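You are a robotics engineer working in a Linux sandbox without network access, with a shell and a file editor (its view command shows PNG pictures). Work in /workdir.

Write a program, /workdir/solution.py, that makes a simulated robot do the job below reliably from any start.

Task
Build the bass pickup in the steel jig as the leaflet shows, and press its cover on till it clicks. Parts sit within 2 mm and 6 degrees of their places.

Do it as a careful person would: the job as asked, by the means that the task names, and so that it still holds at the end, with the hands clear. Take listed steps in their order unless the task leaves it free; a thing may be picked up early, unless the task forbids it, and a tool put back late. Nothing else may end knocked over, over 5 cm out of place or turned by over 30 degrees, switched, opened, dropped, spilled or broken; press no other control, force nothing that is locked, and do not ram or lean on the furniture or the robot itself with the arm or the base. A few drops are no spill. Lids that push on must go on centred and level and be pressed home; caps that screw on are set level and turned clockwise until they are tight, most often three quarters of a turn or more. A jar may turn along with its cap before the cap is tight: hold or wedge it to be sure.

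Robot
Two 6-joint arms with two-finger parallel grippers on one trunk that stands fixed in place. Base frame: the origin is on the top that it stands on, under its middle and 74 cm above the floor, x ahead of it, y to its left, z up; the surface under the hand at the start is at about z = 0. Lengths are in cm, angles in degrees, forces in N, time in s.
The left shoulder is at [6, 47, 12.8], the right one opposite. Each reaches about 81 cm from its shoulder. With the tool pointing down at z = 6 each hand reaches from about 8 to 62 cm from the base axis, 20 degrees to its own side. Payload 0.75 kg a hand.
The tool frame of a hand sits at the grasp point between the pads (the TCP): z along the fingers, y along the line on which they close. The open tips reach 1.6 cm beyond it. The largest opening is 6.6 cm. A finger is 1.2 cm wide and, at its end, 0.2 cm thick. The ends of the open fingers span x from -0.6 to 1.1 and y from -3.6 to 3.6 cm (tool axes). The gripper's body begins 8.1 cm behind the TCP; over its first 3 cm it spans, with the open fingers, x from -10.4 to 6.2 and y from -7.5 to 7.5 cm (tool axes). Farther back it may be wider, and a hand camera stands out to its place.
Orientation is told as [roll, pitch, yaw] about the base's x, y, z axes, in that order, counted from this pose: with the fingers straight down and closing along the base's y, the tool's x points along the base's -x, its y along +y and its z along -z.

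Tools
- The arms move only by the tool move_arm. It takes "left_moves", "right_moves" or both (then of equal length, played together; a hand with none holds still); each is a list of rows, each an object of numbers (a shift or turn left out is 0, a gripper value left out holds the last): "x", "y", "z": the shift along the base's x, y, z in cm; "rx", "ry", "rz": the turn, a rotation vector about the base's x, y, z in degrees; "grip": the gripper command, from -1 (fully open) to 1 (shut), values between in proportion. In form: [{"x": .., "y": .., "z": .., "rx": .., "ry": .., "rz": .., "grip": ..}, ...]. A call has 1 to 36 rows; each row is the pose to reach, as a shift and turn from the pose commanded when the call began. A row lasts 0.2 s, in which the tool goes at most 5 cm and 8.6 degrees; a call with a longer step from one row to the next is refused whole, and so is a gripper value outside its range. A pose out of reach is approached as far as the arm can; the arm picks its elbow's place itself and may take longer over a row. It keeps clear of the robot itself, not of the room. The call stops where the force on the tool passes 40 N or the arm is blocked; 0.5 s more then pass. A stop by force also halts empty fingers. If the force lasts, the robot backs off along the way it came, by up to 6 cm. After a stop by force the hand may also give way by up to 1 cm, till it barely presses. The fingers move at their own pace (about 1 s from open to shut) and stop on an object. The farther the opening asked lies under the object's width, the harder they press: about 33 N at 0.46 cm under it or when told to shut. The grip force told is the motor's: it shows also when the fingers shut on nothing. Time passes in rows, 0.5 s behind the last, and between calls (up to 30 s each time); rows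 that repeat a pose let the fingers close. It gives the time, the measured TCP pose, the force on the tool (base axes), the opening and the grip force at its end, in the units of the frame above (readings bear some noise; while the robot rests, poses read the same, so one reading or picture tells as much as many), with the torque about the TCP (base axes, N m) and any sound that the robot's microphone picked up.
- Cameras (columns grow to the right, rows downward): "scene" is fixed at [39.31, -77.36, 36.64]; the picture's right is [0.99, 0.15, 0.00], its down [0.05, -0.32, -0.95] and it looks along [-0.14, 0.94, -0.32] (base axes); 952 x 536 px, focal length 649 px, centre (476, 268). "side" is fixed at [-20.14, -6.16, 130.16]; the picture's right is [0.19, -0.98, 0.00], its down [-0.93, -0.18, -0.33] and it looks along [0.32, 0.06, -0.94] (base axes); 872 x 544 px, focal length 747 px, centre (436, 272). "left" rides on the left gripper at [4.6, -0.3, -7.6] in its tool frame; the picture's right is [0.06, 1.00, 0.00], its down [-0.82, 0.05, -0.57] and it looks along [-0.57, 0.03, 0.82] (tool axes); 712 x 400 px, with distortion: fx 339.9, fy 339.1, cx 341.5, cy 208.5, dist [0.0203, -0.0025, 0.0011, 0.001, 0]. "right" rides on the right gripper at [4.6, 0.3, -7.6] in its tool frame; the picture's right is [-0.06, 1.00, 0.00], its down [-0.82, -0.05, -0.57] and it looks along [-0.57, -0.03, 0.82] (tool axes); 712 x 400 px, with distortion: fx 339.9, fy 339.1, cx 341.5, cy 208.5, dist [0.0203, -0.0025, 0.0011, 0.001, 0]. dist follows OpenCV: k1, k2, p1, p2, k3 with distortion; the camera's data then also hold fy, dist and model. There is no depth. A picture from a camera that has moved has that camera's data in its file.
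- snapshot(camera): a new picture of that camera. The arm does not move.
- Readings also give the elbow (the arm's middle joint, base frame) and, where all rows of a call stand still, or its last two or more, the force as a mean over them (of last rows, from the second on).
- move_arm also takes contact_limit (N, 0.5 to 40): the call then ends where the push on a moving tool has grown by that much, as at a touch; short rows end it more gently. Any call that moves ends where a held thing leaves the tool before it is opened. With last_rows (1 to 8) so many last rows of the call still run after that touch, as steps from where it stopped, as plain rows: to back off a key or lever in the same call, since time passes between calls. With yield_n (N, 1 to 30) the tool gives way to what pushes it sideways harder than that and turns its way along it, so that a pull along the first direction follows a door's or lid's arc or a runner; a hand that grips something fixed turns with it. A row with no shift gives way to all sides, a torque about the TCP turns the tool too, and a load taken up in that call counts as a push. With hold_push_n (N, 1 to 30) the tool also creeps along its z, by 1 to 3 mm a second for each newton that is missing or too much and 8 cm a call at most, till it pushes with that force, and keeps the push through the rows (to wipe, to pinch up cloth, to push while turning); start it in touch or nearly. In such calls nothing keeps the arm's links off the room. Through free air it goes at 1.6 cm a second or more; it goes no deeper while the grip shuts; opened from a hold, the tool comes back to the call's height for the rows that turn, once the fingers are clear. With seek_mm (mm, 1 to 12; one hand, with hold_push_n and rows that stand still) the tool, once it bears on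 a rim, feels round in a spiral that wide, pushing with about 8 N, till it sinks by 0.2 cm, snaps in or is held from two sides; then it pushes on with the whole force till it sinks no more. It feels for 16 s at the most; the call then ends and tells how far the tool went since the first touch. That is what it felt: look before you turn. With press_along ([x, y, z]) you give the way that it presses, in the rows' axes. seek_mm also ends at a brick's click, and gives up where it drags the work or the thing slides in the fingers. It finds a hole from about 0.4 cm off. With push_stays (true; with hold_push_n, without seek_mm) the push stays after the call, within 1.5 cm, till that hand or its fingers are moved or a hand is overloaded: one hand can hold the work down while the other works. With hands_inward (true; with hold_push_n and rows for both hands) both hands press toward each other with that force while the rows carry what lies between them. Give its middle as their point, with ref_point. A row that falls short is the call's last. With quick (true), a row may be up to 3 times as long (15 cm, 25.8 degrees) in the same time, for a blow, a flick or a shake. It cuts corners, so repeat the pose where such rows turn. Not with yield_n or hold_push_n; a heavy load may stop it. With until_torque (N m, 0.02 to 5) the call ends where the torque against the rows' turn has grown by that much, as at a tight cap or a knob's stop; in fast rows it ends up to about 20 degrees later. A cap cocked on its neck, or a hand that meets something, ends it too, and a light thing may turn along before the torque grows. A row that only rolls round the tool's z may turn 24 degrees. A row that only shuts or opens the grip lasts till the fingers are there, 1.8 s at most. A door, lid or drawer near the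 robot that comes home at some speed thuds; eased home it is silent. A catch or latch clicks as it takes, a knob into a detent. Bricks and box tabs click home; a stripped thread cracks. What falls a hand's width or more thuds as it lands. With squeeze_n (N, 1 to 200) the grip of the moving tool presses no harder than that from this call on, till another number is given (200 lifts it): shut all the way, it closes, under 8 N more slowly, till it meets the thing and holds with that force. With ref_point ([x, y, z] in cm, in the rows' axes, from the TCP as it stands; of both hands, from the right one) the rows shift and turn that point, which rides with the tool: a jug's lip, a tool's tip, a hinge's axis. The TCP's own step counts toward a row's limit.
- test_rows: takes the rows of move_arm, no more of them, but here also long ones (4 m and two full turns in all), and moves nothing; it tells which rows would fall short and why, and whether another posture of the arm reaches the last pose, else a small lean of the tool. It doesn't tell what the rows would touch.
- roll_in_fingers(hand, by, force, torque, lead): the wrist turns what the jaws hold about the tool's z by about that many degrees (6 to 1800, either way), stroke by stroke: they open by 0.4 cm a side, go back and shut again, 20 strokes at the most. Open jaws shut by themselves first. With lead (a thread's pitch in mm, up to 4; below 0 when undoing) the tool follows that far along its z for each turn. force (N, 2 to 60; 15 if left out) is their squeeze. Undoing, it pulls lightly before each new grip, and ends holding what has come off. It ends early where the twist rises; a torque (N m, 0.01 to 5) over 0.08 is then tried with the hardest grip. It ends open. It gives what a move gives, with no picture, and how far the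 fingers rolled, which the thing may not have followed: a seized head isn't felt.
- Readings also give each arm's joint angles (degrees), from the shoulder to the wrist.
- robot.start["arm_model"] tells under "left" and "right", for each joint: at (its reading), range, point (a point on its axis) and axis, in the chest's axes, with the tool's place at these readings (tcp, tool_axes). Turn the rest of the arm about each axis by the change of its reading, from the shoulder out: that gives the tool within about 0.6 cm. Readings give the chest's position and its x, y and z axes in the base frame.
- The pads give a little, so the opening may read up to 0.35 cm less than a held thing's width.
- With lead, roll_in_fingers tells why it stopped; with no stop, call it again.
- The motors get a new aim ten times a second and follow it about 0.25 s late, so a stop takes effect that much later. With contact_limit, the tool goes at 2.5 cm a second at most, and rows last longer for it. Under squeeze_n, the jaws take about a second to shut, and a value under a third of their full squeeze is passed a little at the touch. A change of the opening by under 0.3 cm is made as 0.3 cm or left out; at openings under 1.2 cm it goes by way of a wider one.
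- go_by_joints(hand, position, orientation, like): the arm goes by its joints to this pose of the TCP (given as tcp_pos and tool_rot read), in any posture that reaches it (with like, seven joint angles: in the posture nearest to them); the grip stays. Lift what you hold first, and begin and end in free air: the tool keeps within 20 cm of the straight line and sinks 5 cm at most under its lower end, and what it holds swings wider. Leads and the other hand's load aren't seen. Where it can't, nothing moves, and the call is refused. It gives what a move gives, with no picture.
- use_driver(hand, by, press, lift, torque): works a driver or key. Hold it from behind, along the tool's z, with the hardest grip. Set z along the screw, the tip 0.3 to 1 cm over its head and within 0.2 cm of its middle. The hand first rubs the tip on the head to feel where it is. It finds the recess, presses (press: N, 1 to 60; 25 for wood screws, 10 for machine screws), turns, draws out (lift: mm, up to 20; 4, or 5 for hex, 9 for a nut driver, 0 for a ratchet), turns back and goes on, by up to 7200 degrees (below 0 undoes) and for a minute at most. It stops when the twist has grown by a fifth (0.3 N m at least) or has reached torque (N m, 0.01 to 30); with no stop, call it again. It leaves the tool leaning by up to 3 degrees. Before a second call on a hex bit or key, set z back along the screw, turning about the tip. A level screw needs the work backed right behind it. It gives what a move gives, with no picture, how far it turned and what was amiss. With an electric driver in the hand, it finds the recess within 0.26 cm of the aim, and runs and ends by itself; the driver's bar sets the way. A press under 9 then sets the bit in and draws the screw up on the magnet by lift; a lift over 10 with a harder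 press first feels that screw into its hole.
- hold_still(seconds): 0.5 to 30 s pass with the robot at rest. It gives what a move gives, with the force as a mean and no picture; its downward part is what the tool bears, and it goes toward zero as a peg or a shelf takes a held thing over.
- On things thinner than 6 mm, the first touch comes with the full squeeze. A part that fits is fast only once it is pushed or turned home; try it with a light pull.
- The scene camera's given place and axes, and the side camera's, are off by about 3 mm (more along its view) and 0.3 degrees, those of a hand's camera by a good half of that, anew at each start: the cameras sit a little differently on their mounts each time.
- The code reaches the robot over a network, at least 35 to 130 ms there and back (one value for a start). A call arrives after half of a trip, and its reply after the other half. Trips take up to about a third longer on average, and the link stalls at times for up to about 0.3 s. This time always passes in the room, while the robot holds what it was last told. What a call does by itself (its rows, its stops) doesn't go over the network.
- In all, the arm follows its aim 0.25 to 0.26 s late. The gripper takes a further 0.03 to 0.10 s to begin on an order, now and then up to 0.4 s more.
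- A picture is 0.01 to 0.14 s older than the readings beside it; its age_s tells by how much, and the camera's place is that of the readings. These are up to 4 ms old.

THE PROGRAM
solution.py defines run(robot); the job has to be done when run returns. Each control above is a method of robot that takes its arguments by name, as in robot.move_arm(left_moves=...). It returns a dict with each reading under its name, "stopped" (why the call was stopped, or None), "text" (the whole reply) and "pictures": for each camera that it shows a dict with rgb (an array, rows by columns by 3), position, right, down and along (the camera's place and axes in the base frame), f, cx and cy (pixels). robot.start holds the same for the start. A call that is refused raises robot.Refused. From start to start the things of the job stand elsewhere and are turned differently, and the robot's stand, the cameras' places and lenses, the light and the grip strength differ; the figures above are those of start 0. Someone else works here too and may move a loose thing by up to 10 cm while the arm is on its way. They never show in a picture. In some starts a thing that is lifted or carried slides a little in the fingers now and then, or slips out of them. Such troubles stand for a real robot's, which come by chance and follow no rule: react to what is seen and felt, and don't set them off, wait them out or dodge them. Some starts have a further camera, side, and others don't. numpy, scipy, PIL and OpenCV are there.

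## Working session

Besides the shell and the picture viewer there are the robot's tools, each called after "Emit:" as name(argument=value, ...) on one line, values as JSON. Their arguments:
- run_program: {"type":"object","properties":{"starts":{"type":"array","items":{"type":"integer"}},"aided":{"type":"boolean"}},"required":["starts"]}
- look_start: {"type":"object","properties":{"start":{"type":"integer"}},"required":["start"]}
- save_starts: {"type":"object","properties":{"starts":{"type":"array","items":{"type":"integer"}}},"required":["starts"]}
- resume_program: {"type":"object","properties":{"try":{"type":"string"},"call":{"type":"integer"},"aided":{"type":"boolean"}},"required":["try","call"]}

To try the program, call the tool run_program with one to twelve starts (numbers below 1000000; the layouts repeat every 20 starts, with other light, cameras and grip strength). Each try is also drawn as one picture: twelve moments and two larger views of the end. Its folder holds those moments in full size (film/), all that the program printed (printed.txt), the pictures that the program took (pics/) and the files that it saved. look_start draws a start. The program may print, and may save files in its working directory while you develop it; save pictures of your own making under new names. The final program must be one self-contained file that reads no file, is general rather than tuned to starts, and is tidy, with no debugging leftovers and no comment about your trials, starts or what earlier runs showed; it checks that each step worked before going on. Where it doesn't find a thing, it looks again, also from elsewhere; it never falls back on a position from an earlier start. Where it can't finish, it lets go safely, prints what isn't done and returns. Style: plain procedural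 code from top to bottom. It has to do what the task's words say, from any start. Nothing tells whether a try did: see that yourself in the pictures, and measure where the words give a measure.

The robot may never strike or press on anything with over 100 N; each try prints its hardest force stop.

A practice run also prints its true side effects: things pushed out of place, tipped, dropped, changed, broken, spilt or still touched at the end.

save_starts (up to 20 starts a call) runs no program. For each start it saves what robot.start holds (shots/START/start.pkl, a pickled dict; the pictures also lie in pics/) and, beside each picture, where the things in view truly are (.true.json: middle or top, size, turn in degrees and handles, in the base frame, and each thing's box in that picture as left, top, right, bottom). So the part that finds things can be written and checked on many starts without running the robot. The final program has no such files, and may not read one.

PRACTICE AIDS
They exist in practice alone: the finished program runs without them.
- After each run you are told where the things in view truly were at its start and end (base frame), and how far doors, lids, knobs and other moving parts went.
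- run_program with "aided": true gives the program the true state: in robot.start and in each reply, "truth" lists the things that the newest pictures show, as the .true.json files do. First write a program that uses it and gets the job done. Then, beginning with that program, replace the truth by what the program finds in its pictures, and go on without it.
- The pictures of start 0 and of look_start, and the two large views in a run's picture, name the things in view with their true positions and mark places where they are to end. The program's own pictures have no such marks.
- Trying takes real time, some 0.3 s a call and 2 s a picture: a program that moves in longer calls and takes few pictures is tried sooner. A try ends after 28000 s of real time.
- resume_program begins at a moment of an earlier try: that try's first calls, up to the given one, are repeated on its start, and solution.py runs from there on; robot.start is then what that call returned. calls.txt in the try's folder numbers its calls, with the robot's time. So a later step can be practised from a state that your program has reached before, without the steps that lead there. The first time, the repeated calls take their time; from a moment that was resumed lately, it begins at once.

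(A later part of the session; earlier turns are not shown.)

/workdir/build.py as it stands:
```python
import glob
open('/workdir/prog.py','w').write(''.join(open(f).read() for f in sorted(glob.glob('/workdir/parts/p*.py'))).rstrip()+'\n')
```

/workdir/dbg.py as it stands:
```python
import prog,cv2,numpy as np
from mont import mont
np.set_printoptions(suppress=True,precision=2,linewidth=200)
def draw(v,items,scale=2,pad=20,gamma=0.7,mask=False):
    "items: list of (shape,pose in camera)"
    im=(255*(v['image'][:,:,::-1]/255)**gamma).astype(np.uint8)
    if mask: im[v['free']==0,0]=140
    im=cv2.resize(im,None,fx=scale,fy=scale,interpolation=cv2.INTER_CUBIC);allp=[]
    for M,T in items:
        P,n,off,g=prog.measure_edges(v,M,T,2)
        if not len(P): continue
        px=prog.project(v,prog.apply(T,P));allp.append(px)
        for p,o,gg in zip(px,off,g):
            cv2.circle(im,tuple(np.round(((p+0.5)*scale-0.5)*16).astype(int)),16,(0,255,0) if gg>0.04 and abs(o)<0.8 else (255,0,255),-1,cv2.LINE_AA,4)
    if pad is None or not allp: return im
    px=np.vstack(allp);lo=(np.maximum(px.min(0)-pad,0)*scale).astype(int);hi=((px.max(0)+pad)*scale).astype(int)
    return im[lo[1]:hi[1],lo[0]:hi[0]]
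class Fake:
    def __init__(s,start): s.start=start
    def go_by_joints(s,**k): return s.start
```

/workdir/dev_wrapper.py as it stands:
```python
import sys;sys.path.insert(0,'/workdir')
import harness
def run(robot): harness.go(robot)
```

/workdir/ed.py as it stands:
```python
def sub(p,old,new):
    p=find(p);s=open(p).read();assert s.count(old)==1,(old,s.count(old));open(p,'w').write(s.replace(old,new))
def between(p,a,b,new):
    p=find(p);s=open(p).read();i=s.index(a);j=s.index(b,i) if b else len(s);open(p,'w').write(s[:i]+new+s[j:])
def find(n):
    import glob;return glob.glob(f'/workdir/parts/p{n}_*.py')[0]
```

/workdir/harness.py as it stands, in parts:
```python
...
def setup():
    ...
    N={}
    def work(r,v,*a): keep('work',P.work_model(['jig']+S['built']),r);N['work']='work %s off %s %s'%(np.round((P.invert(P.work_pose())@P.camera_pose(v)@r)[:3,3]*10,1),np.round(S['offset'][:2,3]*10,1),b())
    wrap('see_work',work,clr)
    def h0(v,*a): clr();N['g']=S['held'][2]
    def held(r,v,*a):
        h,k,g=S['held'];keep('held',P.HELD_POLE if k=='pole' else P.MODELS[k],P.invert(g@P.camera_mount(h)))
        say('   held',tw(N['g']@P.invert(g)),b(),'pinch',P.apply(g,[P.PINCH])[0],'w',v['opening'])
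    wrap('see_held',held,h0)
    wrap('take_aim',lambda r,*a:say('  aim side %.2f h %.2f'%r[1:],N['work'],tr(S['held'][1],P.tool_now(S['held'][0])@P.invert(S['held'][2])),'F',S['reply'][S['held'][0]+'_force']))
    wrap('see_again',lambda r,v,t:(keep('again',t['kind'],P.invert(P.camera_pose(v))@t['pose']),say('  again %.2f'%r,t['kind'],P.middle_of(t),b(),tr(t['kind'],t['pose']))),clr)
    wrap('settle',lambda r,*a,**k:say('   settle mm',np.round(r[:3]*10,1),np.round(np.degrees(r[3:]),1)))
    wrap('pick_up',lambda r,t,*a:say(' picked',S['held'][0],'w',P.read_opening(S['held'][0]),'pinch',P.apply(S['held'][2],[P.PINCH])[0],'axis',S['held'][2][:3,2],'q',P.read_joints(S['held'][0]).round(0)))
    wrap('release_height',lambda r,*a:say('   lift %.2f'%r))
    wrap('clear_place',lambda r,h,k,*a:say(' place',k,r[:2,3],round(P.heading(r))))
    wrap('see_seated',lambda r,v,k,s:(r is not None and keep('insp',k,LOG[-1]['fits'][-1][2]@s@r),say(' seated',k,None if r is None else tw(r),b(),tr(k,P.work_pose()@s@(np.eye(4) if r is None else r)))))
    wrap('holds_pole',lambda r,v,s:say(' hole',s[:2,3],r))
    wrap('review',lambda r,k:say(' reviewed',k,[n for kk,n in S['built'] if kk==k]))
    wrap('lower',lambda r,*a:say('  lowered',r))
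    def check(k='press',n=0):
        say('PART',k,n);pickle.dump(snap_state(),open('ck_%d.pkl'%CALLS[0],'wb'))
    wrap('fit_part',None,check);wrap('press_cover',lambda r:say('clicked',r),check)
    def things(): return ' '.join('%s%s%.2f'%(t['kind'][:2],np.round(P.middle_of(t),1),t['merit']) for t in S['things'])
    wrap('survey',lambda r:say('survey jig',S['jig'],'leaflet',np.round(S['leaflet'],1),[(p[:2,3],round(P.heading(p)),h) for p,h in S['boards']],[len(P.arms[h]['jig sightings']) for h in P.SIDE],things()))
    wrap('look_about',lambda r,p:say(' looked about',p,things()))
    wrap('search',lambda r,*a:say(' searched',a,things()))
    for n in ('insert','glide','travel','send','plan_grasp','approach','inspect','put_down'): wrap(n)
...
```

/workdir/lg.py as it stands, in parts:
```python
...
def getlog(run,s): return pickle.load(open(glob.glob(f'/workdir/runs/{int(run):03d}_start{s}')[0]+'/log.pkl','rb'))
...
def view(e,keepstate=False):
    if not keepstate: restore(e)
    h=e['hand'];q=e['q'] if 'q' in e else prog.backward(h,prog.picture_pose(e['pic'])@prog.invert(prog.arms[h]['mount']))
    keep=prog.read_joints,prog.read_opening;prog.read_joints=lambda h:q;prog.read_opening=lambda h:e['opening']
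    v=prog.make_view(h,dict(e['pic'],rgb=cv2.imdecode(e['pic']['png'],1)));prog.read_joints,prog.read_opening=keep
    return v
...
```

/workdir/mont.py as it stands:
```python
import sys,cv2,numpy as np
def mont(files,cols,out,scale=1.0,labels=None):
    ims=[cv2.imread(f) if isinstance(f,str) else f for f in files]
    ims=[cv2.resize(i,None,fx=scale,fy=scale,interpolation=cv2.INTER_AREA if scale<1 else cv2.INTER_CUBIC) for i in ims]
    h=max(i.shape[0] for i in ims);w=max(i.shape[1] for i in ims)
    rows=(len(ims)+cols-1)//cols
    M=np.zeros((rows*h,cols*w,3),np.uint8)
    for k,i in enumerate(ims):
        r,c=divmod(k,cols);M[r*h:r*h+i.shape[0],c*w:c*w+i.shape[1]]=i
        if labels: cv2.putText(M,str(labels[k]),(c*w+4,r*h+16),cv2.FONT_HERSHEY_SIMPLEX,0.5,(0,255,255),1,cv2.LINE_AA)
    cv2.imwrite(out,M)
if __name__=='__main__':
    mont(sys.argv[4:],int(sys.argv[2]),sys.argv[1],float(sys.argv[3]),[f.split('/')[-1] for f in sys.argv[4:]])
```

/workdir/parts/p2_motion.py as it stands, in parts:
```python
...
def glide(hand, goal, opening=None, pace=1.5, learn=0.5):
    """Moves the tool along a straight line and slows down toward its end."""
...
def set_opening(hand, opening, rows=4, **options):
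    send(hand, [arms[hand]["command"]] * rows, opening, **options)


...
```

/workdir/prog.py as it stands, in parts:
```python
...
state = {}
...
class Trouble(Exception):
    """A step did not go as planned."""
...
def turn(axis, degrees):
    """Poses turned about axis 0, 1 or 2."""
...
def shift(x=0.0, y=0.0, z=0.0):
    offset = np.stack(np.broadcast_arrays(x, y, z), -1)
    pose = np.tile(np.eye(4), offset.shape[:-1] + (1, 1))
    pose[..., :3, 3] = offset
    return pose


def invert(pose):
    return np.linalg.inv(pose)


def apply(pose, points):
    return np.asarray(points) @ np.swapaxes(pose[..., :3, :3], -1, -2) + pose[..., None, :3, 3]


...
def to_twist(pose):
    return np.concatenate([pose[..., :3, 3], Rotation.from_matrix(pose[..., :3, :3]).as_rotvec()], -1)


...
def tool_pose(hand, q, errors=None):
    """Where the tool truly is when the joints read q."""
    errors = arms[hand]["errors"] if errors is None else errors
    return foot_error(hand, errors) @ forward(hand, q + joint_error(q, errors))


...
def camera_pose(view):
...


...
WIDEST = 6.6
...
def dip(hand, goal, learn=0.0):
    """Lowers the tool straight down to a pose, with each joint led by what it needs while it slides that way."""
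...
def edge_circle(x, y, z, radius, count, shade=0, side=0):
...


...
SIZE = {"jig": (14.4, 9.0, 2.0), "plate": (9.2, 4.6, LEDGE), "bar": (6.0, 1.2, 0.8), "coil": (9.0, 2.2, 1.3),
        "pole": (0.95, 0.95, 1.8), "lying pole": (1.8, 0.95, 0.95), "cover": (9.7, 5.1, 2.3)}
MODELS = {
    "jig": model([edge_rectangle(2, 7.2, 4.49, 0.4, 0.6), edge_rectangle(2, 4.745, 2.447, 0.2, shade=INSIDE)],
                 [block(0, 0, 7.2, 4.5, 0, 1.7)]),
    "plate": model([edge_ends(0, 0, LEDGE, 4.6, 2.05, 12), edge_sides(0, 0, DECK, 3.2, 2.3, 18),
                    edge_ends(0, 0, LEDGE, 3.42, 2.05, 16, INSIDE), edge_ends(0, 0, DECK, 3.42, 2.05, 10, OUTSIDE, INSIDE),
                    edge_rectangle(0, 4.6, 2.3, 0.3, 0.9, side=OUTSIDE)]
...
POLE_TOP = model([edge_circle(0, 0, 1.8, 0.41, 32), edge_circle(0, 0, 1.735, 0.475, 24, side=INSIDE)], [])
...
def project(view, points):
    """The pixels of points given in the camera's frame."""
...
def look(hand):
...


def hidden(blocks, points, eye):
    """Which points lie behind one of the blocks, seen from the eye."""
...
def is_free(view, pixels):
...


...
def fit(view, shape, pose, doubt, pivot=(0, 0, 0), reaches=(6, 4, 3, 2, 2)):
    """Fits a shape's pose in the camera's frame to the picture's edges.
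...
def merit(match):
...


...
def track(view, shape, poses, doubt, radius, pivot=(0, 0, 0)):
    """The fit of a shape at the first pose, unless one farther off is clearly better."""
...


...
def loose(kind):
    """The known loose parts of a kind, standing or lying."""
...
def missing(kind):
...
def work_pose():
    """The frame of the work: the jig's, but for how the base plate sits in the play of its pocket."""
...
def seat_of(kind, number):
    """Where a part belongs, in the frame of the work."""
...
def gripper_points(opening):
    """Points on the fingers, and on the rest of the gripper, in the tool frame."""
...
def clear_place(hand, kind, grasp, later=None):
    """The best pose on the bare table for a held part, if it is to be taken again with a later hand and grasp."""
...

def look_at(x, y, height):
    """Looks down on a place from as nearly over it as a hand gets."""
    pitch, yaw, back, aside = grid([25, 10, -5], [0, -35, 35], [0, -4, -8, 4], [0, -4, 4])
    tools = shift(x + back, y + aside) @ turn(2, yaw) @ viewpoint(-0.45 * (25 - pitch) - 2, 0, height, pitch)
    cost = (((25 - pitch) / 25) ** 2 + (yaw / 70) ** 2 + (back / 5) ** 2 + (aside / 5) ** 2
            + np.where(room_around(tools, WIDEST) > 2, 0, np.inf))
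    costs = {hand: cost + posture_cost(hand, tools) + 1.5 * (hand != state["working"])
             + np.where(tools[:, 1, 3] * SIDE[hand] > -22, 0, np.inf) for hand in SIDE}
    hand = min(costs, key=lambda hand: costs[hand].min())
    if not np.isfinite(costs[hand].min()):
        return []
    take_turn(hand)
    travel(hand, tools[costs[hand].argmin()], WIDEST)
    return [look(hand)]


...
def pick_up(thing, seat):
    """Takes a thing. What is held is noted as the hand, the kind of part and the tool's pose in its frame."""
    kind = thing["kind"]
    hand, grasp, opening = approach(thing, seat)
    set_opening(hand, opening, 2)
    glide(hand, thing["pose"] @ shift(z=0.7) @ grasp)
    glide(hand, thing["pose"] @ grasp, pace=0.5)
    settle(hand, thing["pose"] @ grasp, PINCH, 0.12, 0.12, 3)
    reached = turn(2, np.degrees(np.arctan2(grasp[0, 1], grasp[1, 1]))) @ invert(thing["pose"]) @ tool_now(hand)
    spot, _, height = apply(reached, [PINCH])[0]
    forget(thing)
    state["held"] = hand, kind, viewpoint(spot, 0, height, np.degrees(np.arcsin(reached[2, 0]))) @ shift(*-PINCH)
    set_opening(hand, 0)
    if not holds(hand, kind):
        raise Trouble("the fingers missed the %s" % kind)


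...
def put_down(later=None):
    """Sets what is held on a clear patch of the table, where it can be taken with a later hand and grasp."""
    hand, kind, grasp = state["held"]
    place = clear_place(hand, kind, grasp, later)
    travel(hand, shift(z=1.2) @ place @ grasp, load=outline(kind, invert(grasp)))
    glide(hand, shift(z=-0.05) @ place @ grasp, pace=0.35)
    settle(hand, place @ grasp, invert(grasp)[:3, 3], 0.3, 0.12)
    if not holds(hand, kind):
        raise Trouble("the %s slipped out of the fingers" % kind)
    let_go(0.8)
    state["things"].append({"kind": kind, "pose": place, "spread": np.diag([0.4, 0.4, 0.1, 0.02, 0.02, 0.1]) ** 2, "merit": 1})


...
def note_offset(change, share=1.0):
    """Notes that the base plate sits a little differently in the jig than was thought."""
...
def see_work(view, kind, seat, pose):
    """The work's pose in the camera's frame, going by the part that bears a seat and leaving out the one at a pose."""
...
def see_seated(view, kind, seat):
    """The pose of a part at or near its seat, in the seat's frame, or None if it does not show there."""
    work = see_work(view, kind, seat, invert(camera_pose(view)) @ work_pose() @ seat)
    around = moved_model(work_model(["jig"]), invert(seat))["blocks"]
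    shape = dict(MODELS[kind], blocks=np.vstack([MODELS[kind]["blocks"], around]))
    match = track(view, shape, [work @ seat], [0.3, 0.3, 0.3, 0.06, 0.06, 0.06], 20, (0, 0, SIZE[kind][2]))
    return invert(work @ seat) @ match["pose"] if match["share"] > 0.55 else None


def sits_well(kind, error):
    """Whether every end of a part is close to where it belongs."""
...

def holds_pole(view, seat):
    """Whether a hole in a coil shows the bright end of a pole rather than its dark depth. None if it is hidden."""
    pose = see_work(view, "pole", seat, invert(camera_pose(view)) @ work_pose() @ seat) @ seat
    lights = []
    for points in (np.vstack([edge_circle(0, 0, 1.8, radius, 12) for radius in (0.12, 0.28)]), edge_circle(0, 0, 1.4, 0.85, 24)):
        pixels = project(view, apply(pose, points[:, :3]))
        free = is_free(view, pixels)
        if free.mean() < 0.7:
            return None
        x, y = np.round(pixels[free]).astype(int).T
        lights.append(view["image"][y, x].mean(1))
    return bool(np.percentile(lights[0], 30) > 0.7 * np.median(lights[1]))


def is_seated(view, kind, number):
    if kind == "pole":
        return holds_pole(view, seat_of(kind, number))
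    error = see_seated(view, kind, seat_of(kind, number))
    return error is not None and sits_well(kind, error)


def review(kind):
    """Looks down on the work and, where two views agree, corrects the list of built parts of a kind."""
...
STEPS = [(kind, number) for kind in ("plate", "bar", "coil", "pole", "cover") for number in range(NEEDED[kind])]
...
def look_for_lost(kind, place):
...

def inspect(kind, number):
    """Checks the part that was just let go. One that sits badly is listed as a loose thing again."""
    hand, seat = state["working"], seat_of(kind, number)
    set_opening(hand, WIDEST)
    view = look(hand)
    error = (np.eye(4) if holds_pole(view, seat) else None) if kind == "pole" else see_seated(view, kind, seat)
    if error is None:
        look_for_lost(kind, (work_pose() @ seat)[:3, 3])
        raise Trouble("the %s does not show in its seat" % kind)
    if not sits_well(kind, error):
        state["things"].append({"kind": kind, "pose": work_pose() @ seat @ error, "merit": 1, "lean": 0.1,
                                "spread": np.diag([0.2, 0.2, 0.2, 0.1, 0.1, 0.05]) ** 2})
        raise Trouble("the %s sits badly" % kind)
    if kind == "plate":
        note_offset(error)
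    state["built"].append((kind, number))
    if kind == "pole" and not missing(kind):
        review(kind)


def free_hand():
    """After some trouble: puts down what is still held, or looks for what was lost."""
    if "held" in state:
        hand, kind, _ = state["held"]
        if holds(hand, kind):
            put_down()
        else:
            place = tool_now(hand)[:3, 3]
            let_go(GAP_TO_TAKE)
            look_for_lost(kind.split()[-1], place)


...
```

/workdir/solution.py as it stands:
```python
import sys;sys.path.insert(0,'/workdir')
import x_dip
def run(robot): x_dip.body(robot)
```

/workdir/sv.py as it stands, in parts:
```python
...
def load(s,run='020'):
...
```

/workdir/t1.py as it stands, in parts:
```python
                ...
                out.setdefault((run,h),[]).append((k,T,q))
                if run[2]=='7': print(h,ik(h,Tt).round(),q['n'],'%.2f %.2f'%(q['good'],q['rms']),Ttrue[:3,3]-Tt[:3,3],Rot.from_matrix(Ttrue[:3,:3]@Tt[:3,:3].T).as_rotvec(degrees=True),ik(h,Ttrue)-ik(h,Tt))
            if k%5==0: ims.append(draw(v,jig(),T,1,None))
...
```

View /workdir/tmp/v.png

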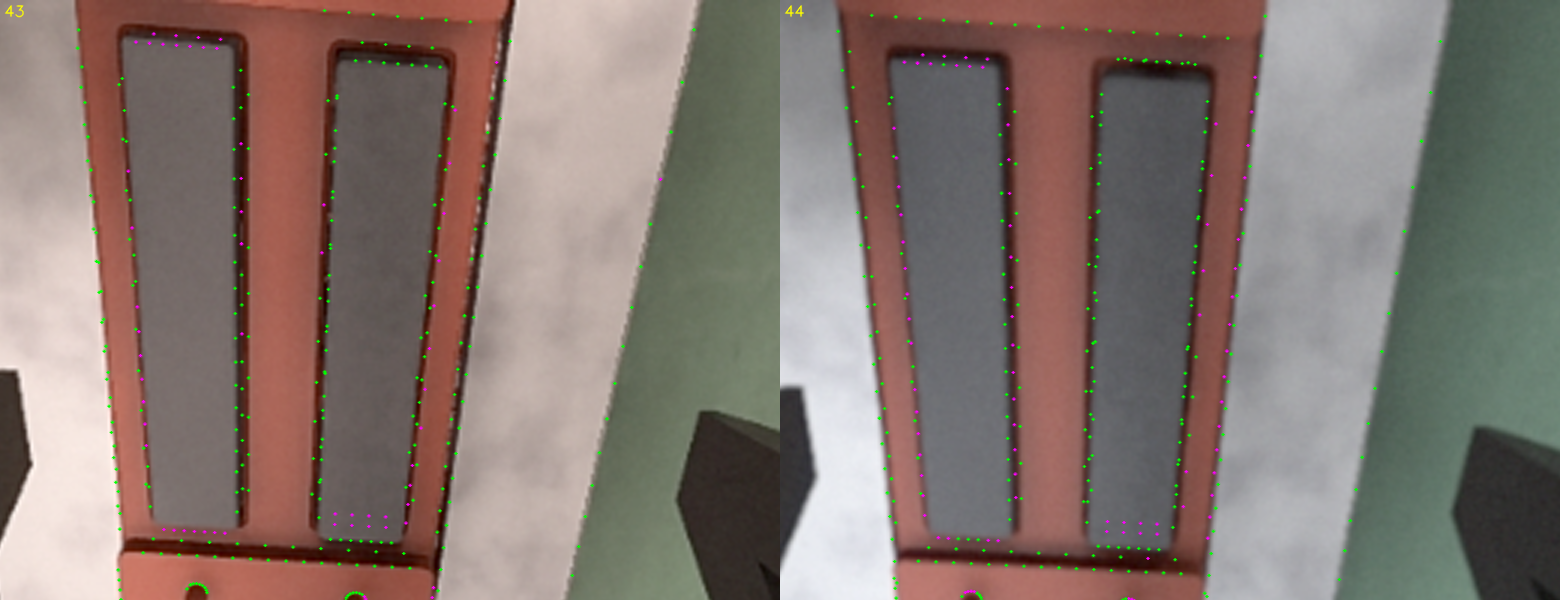

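```bash
cd /workdir; cat > t54.py <<'EOF'
from lg import *
from prog import *
np.set_printoptions(suppress=True,precision=2,linewidth=200)
import re
rows=[];ims=[]
def truth(e):
    T=e['truth'] or [];return T['things'] if isinstance(T,dict) else T
for f in sorted(glob.glob('runs/03[23]*/log.txt')):
    run,s=int(f[5:8]),int(f[14:-8]);L=getlog(run,s)
    for k,e in enumerate(L):
        if e['by'] not in('inspect','look_at') : continue
        st=e['state'][0]
        if sum(b[0]=='coil' for b in st['built'])<2 or ('cover',0) in st['built'] or len(st['built'])==13 and e['by']=='inspect': continue
        v=view(e);P=[t for t in truth(e) if t['name']=='pole piece'];J=[t for t in truth(e) if t['name']=='base plate']
        if not J or np.linalg.norm(tool_pose(e['hand'],e['q'])[:2,3]-state['jig'][:2])>9: continue
        for n in range(8):
            if e['by']=='inspect' and ('pole',n)!=[x for x in STEPS if x not in st['built']][0]: continue
            seat=seat_of('pole',n);c=(shift(*J[0]['centre'][:2])@turn(2,state['jig'][2])@seat)[:3,3]+[0,0,.9]
            t=min(P,key=lambda t:np.linalg.norm(t['centre']-c)) if P else None
            d=np.linalg.norm(t['centre']-c) if t else 9
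            try:
                pose=see_work(v,'pole',seat,invert(camera_pose(v))@work_pose()@seat)@seat
            except Trouble: continue
            hp=holds_pole(v,seat)
            m=fit(v,POLE_TOP,pose,[.03,.03,.03,.002,.002,.002],(0,0,1.8),(3,2,2))
            m2=fit(v,MODELS['pole'],pose,[.03,.03,.03,.002,.002,.002],(0,0,1.8),(3,2,2))
            rows.append((run,s,k,n,e['by'],d,hp,m['share'],m['count'],m2['share'],np.linalg.norm((invert(pose)@m['pose'])[:3,3])))
            if hp:
                p=project(v,apply(pose,[[0,0,1.8]]))[0].round().astype(int);im=cv2.getRectSubPix(v['image'],(64,64),tuple(map(float,p)));ims.append((len(rows)-1,im))
    del L
pickle.dump((rows,ims),open('tmp/hp.pkl','wb'))
for name,sel in (('seated',lambda r:r[5]<.3),('near',lambda r:.3<=r[5]<1.3),('empty',lambda r:r[5]>=1.3)):
    R=[r for r in rows if sel(r)];print(name,len(R),'hp',[sum(r[6]==x for r in R) for x in (True,False,None)])
    R=[r for r in R if r[6]]
    if R: print(np.percentile([r[7] for r in R],[0,1,5,25,50,100]),np.percentile([r[9] for r in R],[0,1,5,25,50,100]),np.percentile([r[10] for r in R],[0,50,95,99,100]))
    if name!='seated':
        for r in R: print(r[:5],np.array(r[5:],float))
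EOF
python3 t54.py
```

```text
seated 260 hp [241, 0, 19]
[0.46 0.49 0.54 0.68 0.71 0.98] [0.38 0.5  0.62 0.88 1.   1.  ] [0.   0.02 0.04 0.04 0.05]
near 33 hp [22, 0, 11]
[0.28 0.29 0.3  0.4  0.43 0.55] [0.28 0.29 0.31 0.33 0.45 0.59] [0.   0.01 0.02 0.02 0.02]
(33, 34, 90, 0, 'inspect') [ 0.87  1.    0.47 56.    0.43  0.  ]
(33, 34, 110, 2, 'inspect') [ 0.86  1.    0.43 56.    0.55  0.  ]
(33, 34, 116, 3, 'inspect') [ 0.86  1.    0.4  48.    0.38  0.02]
(33, 34, 142, 0, 'look_at') [ 0.84  1.    0.41 46.    0.59  0.01]
(33, 34, 142, 2, 'look_at') [ 0.83  1.    0.43 45.    0.47  0.  ]
(33, 34, 142, 3, 'look_at') [ 0.86  1.    0.41 44.    0.31  0.  ]
(33, 34, 143, 0, 'look_at') [ 0.84  1.    0.5  47.    0.59  0.02]
(33, 34, 143, 2, 'look_at') [ 0.83  1.    0.4  45.    0.39  0.  ]
(33, 34, 143, 3, 'look_at') [ 0.86  1.    0.46 44.    0.47  0.01]
(33, 34, 155, 0, 'look_at') [ 0.84  1.    0.47 45.    0.33  0.01]
(33, 34, 155, 2, 'look_at') [ 0.83  1.    0.39 45.    0.53  0.01]
(33, 34, 155, 3, 'look_at') [ 0.86  1.    0.48 45.    0.33  0.01]
(33, 34, 176, 0, 'look_at') [ 0.84  1.    0.46 46.    0.5   0.01]
(33, 34, 176, 2, 'look_at') [ 0.83  1.    0.29 45.    0.34  0.  ]
(33, 34, 179, 3, 'look_at') [ 0.86  1.    0.38 45.    0.28  0.02]
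(33, 34, 192, 0, 'look_at') [ 0.84  1.    0.53 45.    0.5   0.01]
(33, 34, 200, 0, 'look_at') [ 0.84  1.    0.55 45.    0.52  0.01]
(33, 34, 200, 2, 'look_at') [ 0.83  1.    0.45 45.    0.42  0.01]
(33, 34, 200, 3, 'look_at') [ 0.86  1.    0.34 45.    0.33  0.01]
(33, 34, 201, 0, 'look_at') [ 0.84  1.    0.41 44.    0.49  0.02]
(33, 34, 201, 2, 'look_at') [ 0.83  1.    0.53 44.    0.51  0.02]
(33, 34, 201, 3, 'look_at') [ 0.86  1.    0.28 44.    0.32  0.  ]
empty 11 hp [1, 9, 1]
[0.41 0.41 0.41 0.41 0.41 0.41] [0.45 0.45 0.45 0.45 0.45 0.45] [0.01 0.01 0.01 0.01 0.01]
(33, 34, 154, 7, 'look_at') [ 1.52  1.    0.41 45.    0.45  0.01]
```

```bash
cd /workdir; python3 - <<'EOF'
import pickle,cv2,numpy as np
from dbg import *
rows,ims=pickle.load(open('tmp/hp.pkl','rb'))
bad=[(i,im) for i,im in ims if rows[i][5]>=.3][:14];good=sorted([(i,im) for i,im in ims if rows[i][5]<.3],key=lambda x:rows[x[0]][9])
good=good[:21]+good[21::16]
out=[]
for i,im in bad+good:
    im=cv2.resize(np.clip(im,0,255).astype(np.uint8)[...,::-1],None,fx=3,fy=3,interpolation=cv2.INTER_CUBIC);cv2.putText(im,'%.2f %.2f'%(rows[i][7],rows[i][9]),(2,14),0,.5,(0,255,255),1);out.append(im)
out+=[out[0]*0]*(-len(out)%7)
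cv2.imwrite('tmp/v.png',np.vstack([np.hstack(out[i:i+7]) for i in range(0,len(out),7)]))
EOF
```

```text
(no output)
```

View /workdir/tmp/v.png

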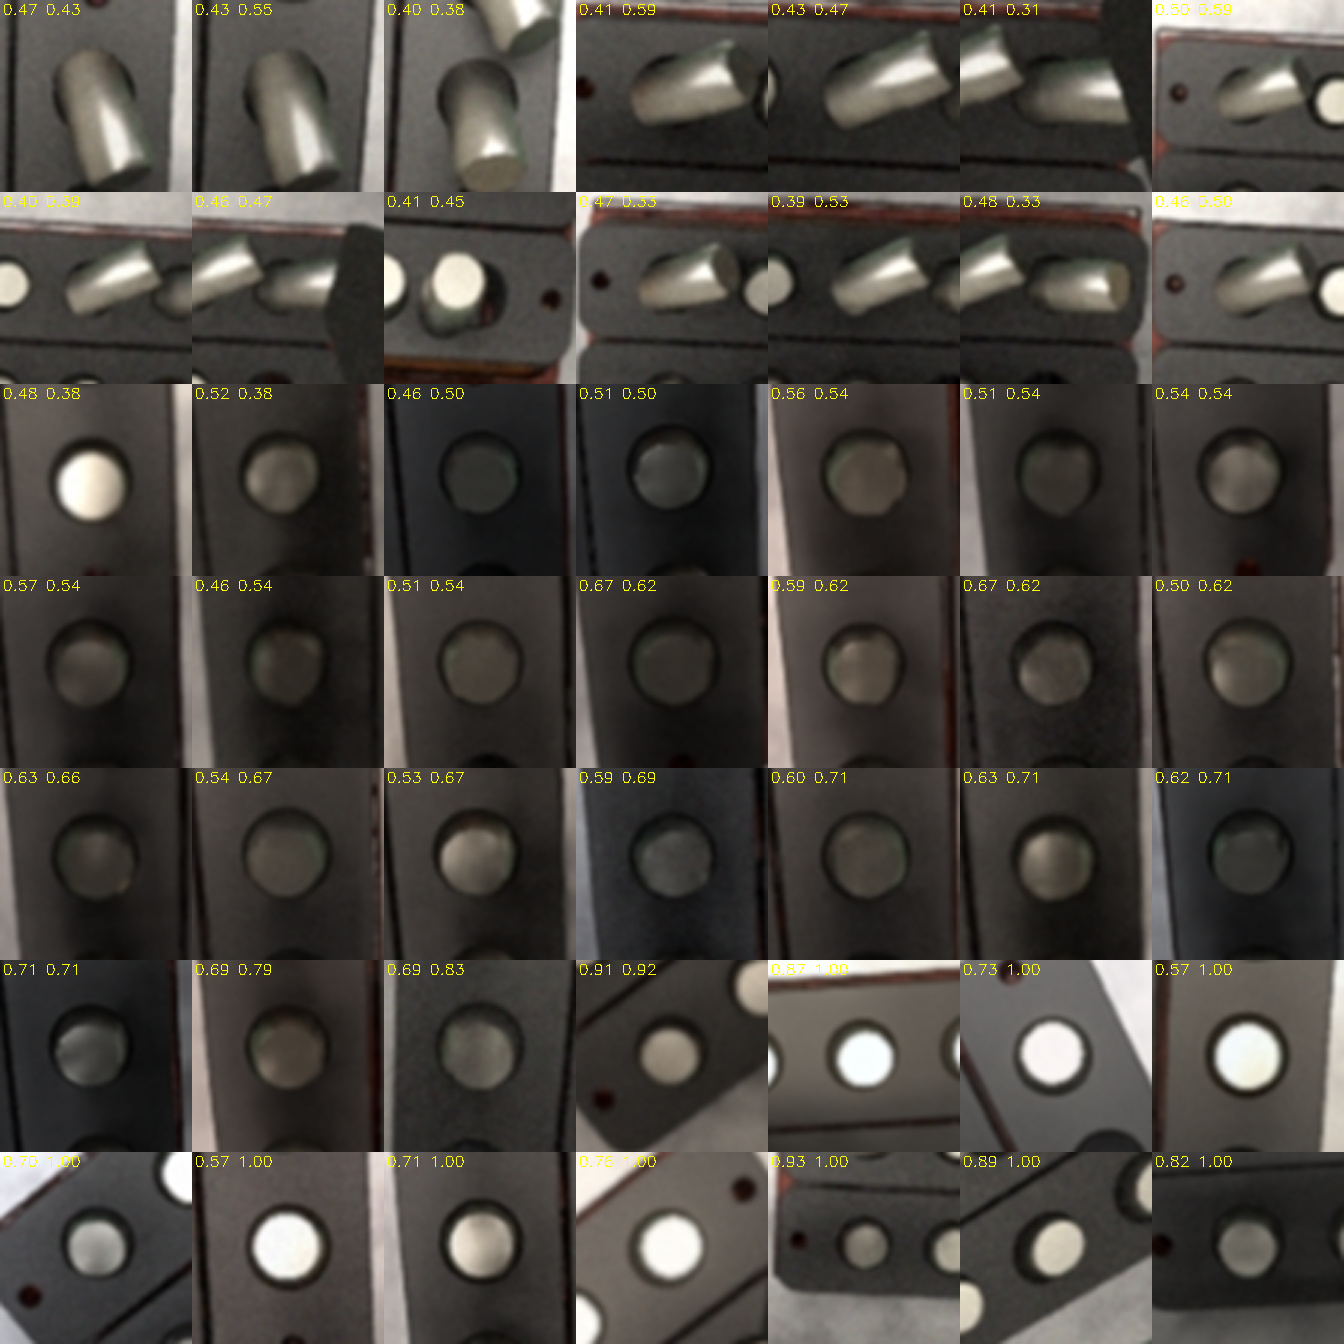

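```bash
cd /workdir; cat > e5.py <<'EOF'
from ed import *
between(7,'def holds_pole(','def is_seated','''def holds_pole(view, seat):
    """Whether a hole in a coil shows the end of a pole with a dark gap all round it. None if it is hidden."""
    pose = see_work(view, "pole", seat, invert(camera_pose(view)) @ work_pose() @ seat) @ seat
    rings = [(1.8, 0.12), (1.8, 0.28), (1.4, 0.85)] + [(1.7, radius) for radius in np.arange(0.4, 0.7, 0.04)]
    pixels = project(view, apply(pose, np.array([edge_circle(0, 0, *ring, 24)[:, :3] for ring in rings])))
    free = is_free(view, pixels).all(0)
    if free.mean() < 0.7:
        return None
    light = cv2.remap(view["image"], pixels[:, free].astype(np.float32), None, cv2.INTER_LINEAR).mean(2)
    end, coil, gap = np.percentile(light[:2], 30), np.median(light[2]), np.sort(light[3:].min(0))[-2]
    state["dbg"] = end / coil, gap / coil
    return bool(end > 0.7 * coil and gap < 1.25 * coil)


''')
sub(7,'''    match = track(view, shape, [work @ seat], [0.3, 0.3, 0.3, 0.06, 0.06, 0.06], 20, (0, 0, SIZE[kind][2]))
''','''    top = 0, 0, SIZE[kind][2]
    level = fit(view, shape, work @ seat, [0.08, 0.08, 0.03, 0.005, 0.005, 0.015], top)
    match = track(view, shape, [work @ seat], [0.3, 0.3, 0.3, 0.06, 0.06, 0.06], 20, top)
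    state["dbg"] = merit(level), merit(match)
    if merit(level) > 0.9 * merit(match):
        match = level
''')
EOF
python3 e5.py; python3 build.py; cat > t54.py <<'EOF'
from lg import *
from prog import *
np.set_printoptions(suppress=True,precision=2,linewidth=200)
rows=[];S=[]
def truth(e):
    T=e['truth'] or [];return T['things'] if isinstance(T,dict) else T
for f in sorted(glob.glob('runs/03[23]*/log.txt')):
    run,s=int(f[5:8]),int(f[14:-8]);L=getlog(run,s)
    for k,e in enumerate(L):
        if e['by'] not in('inspect','look_at') : continue
        st=e['state'][0];nxt=([x for x in STEPS if x not in st['built']]+[None])[0]
        if e['by']=='inspect' and nxt[0]!='pole':
            v=view(e);err=see_seated(v,nxt[0],seat_of(*nxt));S.append((nxt[0],s,k,*state['dbg'],err is not None and sits_well(nxt[0],err),to_twist(err) if err is not None else 0));continue
        if sum(b[0]=='coil' for b in st['built'])<2 or ('cover',0) in st['built']: continue
        v=view(e);P=[t for t in truth(e) if t['name']=='pole piece'];J=[t for t in truth(e) if t['name']=='base plate']
        if not J or np.linalg.norm(tool_pose(e['hand'],e['q'])[:2,3]-state['jig'][:2])>9: continue
        for n in range(8):
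            seat=seat_of('pole',n);c=(shift(*J[0]['centre'][:2])@turn(2,state['jig'][2])@seat)[:3,3]+[0,0,.9]
            t=min(P,key=lambda t:np.linalg.norm(t['centre']-c)) if P else None
            d=np.linalg.norm(t['centre']-c) if t else 9
            try: hp=holds_pole(v,seat)
            except Trouble: continue
            if hp is not None: rows.append((run,s,k,n,e['by'],d,hp,*state['dbg'],e['by']=='look_at' or nxt==('pole',n)))
    del L
for own in (True,False):
  for name,sel in (('seated',lambda r:r[5]<.3),('near',lambda r:.3<=r[5]<1.3),('empty',lambda r:r[5]>=1.3)):
    R=[r for r in rows if sel(r) and r[-1]==own];print(own,name,len(R),sum(r[6] for r in R))
    if R: print('  end',np.percentile([r[7] for r in R],[0,1,5,50,95,99,100]),'gap',np.percentile([r[8] for r in R],[0,1,5,50,95,99,100]))
    print('  wrong',[(r[1:4],round(r[7],2),round(r[8],2)) for r in R if r[6]!=(name=='seated')][:12])
for kind in ('plate','bar','coil','cover'):
    R=[r for r in S if r[0]==kind];print(kind,sum(r[5] for r in R),len(R),np.sort([r[3]/r[4] for r in R]))
EOF
python3 t54.py
```

```text
True seated 241 241
  end [1.14 1.21 1.3  2.74 3.72 3.94 4.3 ] gap [0.37 0.41 0.49 0.76 1.01 1.07 1.16]
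  wrong []
True near 22 2
  end [0.75 0.77 0.85 1.55 2.39 3.21 3.42] gap [1.16 1.17 1.2  2.15 3.69 4.61 4.85]
  wrong [((34, 143, 3), np.float32(1.53), np.float32(1.19)), ((34, 179, 3), np.float32(0.75), np.float32(1.16))]
True empty 10 0
  end [0.09 0.09 0.09 0.14 0.58 0.63 0.65] gap [0.38 0.38 0.39 2.17 3.35 3.44 3.47]
  wrong []
False seated 375 360
  end [1.15 1.33 1.51 2.9  3.87 4.72 5.38] gap [0.37 0.43 0.53 0.95 1.21 1.33 1.6 ]
  wrong [((8, 131, 4), np.float32(1.77), np.float32(1.32)), ((20, 107, 4), np.float32(1.74), np.float32(1.3)), ((22, 86, 1), np.float32(1.63), np.float32(1.3)), ((22, 113, 4), np.float32(3.18), np.float32(1.29)), ((22, 113, 5), np.float32(1.5), np.float32(1.31)), ((24, 86, 0), np.float32(4.51), np.float32(1.49)), ((24, 119, 4), np.float32(5.38), np.float32(1.39)), ((24, 131, 4), np.float32(4.9), np.float32(1.29)), ((25, 114, 5), np.float32(1.48), np.float32(1.26)), ((30, 79, 0), np.float32(2.08), np.float32(1.3)), ((31, 112, 4), np.float32(1.72), np.float32(1.26)), ((31, 118, 5), np.float32(2.07), np.float32(1.31))]
False near 15 0
  end [1.02 1.03 1.04 1.89 3.28 3.29 3.29] gap [1.45 1.45 1.47 2.66 5.23 5.4  5.44]
  wrong []
False empty 381 0
  end [0.03 0.04 0.08 0.32 0.54 0.6  0.64] gap [0.3  0.32 0.36 0.54 0.99 1.05 1.09]
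  wrong []
plate 16 16 [0.95 0.96 0.96 0.96 0.99 0.99 0.99 0.99 1.   1.   1.   1.01 1.03 1.04 1.05 1.05]
bar 33 33 [0.94 0.94 0.96 0.96 0.96 0.96 0.98 0.98 1.   1.   1.   1.   1.   1.   1.   1.   1.   1.   1.   1.   1.   1.   1.   1.   1.   1.   1.   1.02 1.02 1.02 1.04 1.04 1.08]
coil 30 30 [0.85 0.89 0.94 0.95 0.96 0.97 0.98 0.99 0.99 0.99 0.99 0.99 1.   1.   1.   1.   1.   1.   1.   1.   1.   1.   1.01 1.01 1.02 1.04 1.04 1.04 1.04 1.06]
cover 14 14 [0.46 0.49 0.52 0.52 0.53 0.53 0.53 0.56 0.6  0.62 0.63 0.66 0.67 0.69]
```

```bash
cd /workdir; cat > e5.py <<'EOF'
from ed import *
sub(7,'''    state["dbg"] = end / coil, gap / coil
    return bool(end > 0.7 * coil and gap < 1.25 * coil)''','''    return bool(end > 0.85 * coil and gap < 1.2 * coil)''')
sub(7,'''    state["dbg"] = merit(level), merit(match)
''','')
between(7,'def inspect(','def free_hand','''def inspect(kind, number):
    """Checks the part that was just let go, from another side too if in doubt. One that sits badly counts as loose."""
    hand, seat = state["working"], seat_of(kind, number)
    place = (work_pose() @ seat)[:3, 3]
    set_opening(hand, WIDEST)
    view = look(hand)
    if kind == "pole":
        error = np.eye(4) if holds_pole(view, seat) else None
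    else:
        error = see_seated(view, kind, seat)
        if error is None or not sits_well(kind, error):
            for view in look_at(place[0], place[1], 9, 5):
                error = see_seated(view, kind, seat)
    if error is None:
        look_for_lost(kind, place)
        raise Trouble("the %s does not show in its seat" % kind)
    if not sits_well(kind, error):
        state["things"].append({"kind": kind, "pose": work_pose() @ seat @ error, "merit": 1, "lean": 0.1,
                                "spread": np.diag([0.2, 0.2, 0.2, 0.1, 0.1, 0.05]) ** 2})
        raise Trouble("the %s sits badly" % kind)
    if kind == "plate":
        note_offset(error)
    state["built"].append((kind, number))
    if kind == "pole" and not missing(kind):
        review(kind)


''')
sub(6,'''def look_at(x, y, height):
    """Looks down on a place from as nearly over it as a hand gets."""''','''def look_at(x, y, height, liked=25):
    """Looks down on a place with the tool's pitch near a liked one, at first sight from nearly over it."""''')
sub(6,'cost = (((25 - pitch) / 25) ** 2 + (yaw / 70)','cost = (((liked - pitch) / 25) ** 2 + (yaw / 70)')
sub(7,'''    hand, kind, grasp = state["held"]
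    place = clear_place(hand, kind, grasp, later)
''','''    hand, kind, grasp = state["held"]
    grasp = shift(z=max(0.15 - apply(grasp, gripper_points(SIZE[kind][1])[0])[:, 2].min(), 0)) @ grasp
    place = clear_place(hand, kind, grasp, later)
''')
sub(7,'''    glide(hand, thing["pose"] @ shift(z=0.7) @ grasp)
    glide(hand, thing["pose"] @ grasp, pace=0.5)
''','''    glide(hand, thing["pose"] @ shift(z=0.7) @ grasp)
    dip(hand, thing["pose"] @ grasp)
''')
EOF
python3 e5.py; python3 build.py; sed -i "s/wrap('lower',lambda r,\*a:say('  lowered',r))/wrap('lower',lambda r,*a:say('  lowered',r is not None,'%.2f'%a[-1]));wrap('see_pole_top',lambda r,v:N.update(top='top %.2f %.2f'%(r[0]['share'],r[1])))/; s/say('  aim side %.2f h %.2f'%r\[1:\],N\['work'\],/say('  aim side %.2f h %.2f'%r[1:],N.pop('top',''),N['work'],/" harness.py; grep -n "lowered\|aim side" harness.py | cut -c1-200; cp dev_wrapper.py solution.py
```

```text
67:    wrap('take_aim',lambda r,*a:say('  aim side %.2f h %.2f'%r[1:],N.pop('top',''),N['work'],tr(S['held'][1],P.tool_now(S['held'][0])@P.invert(S['held'][2])),'F',S['reply'][S['held'][0]+'_force']))
76:    wrap('lower',lambda r,*a:say('  lowered',r is not None,'%.2f'%a[-1]));wrap('see_pole_top',lambda r,v:N.update(top='top %.2f %.2f'%(r[0]['share'],r[1])))
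```

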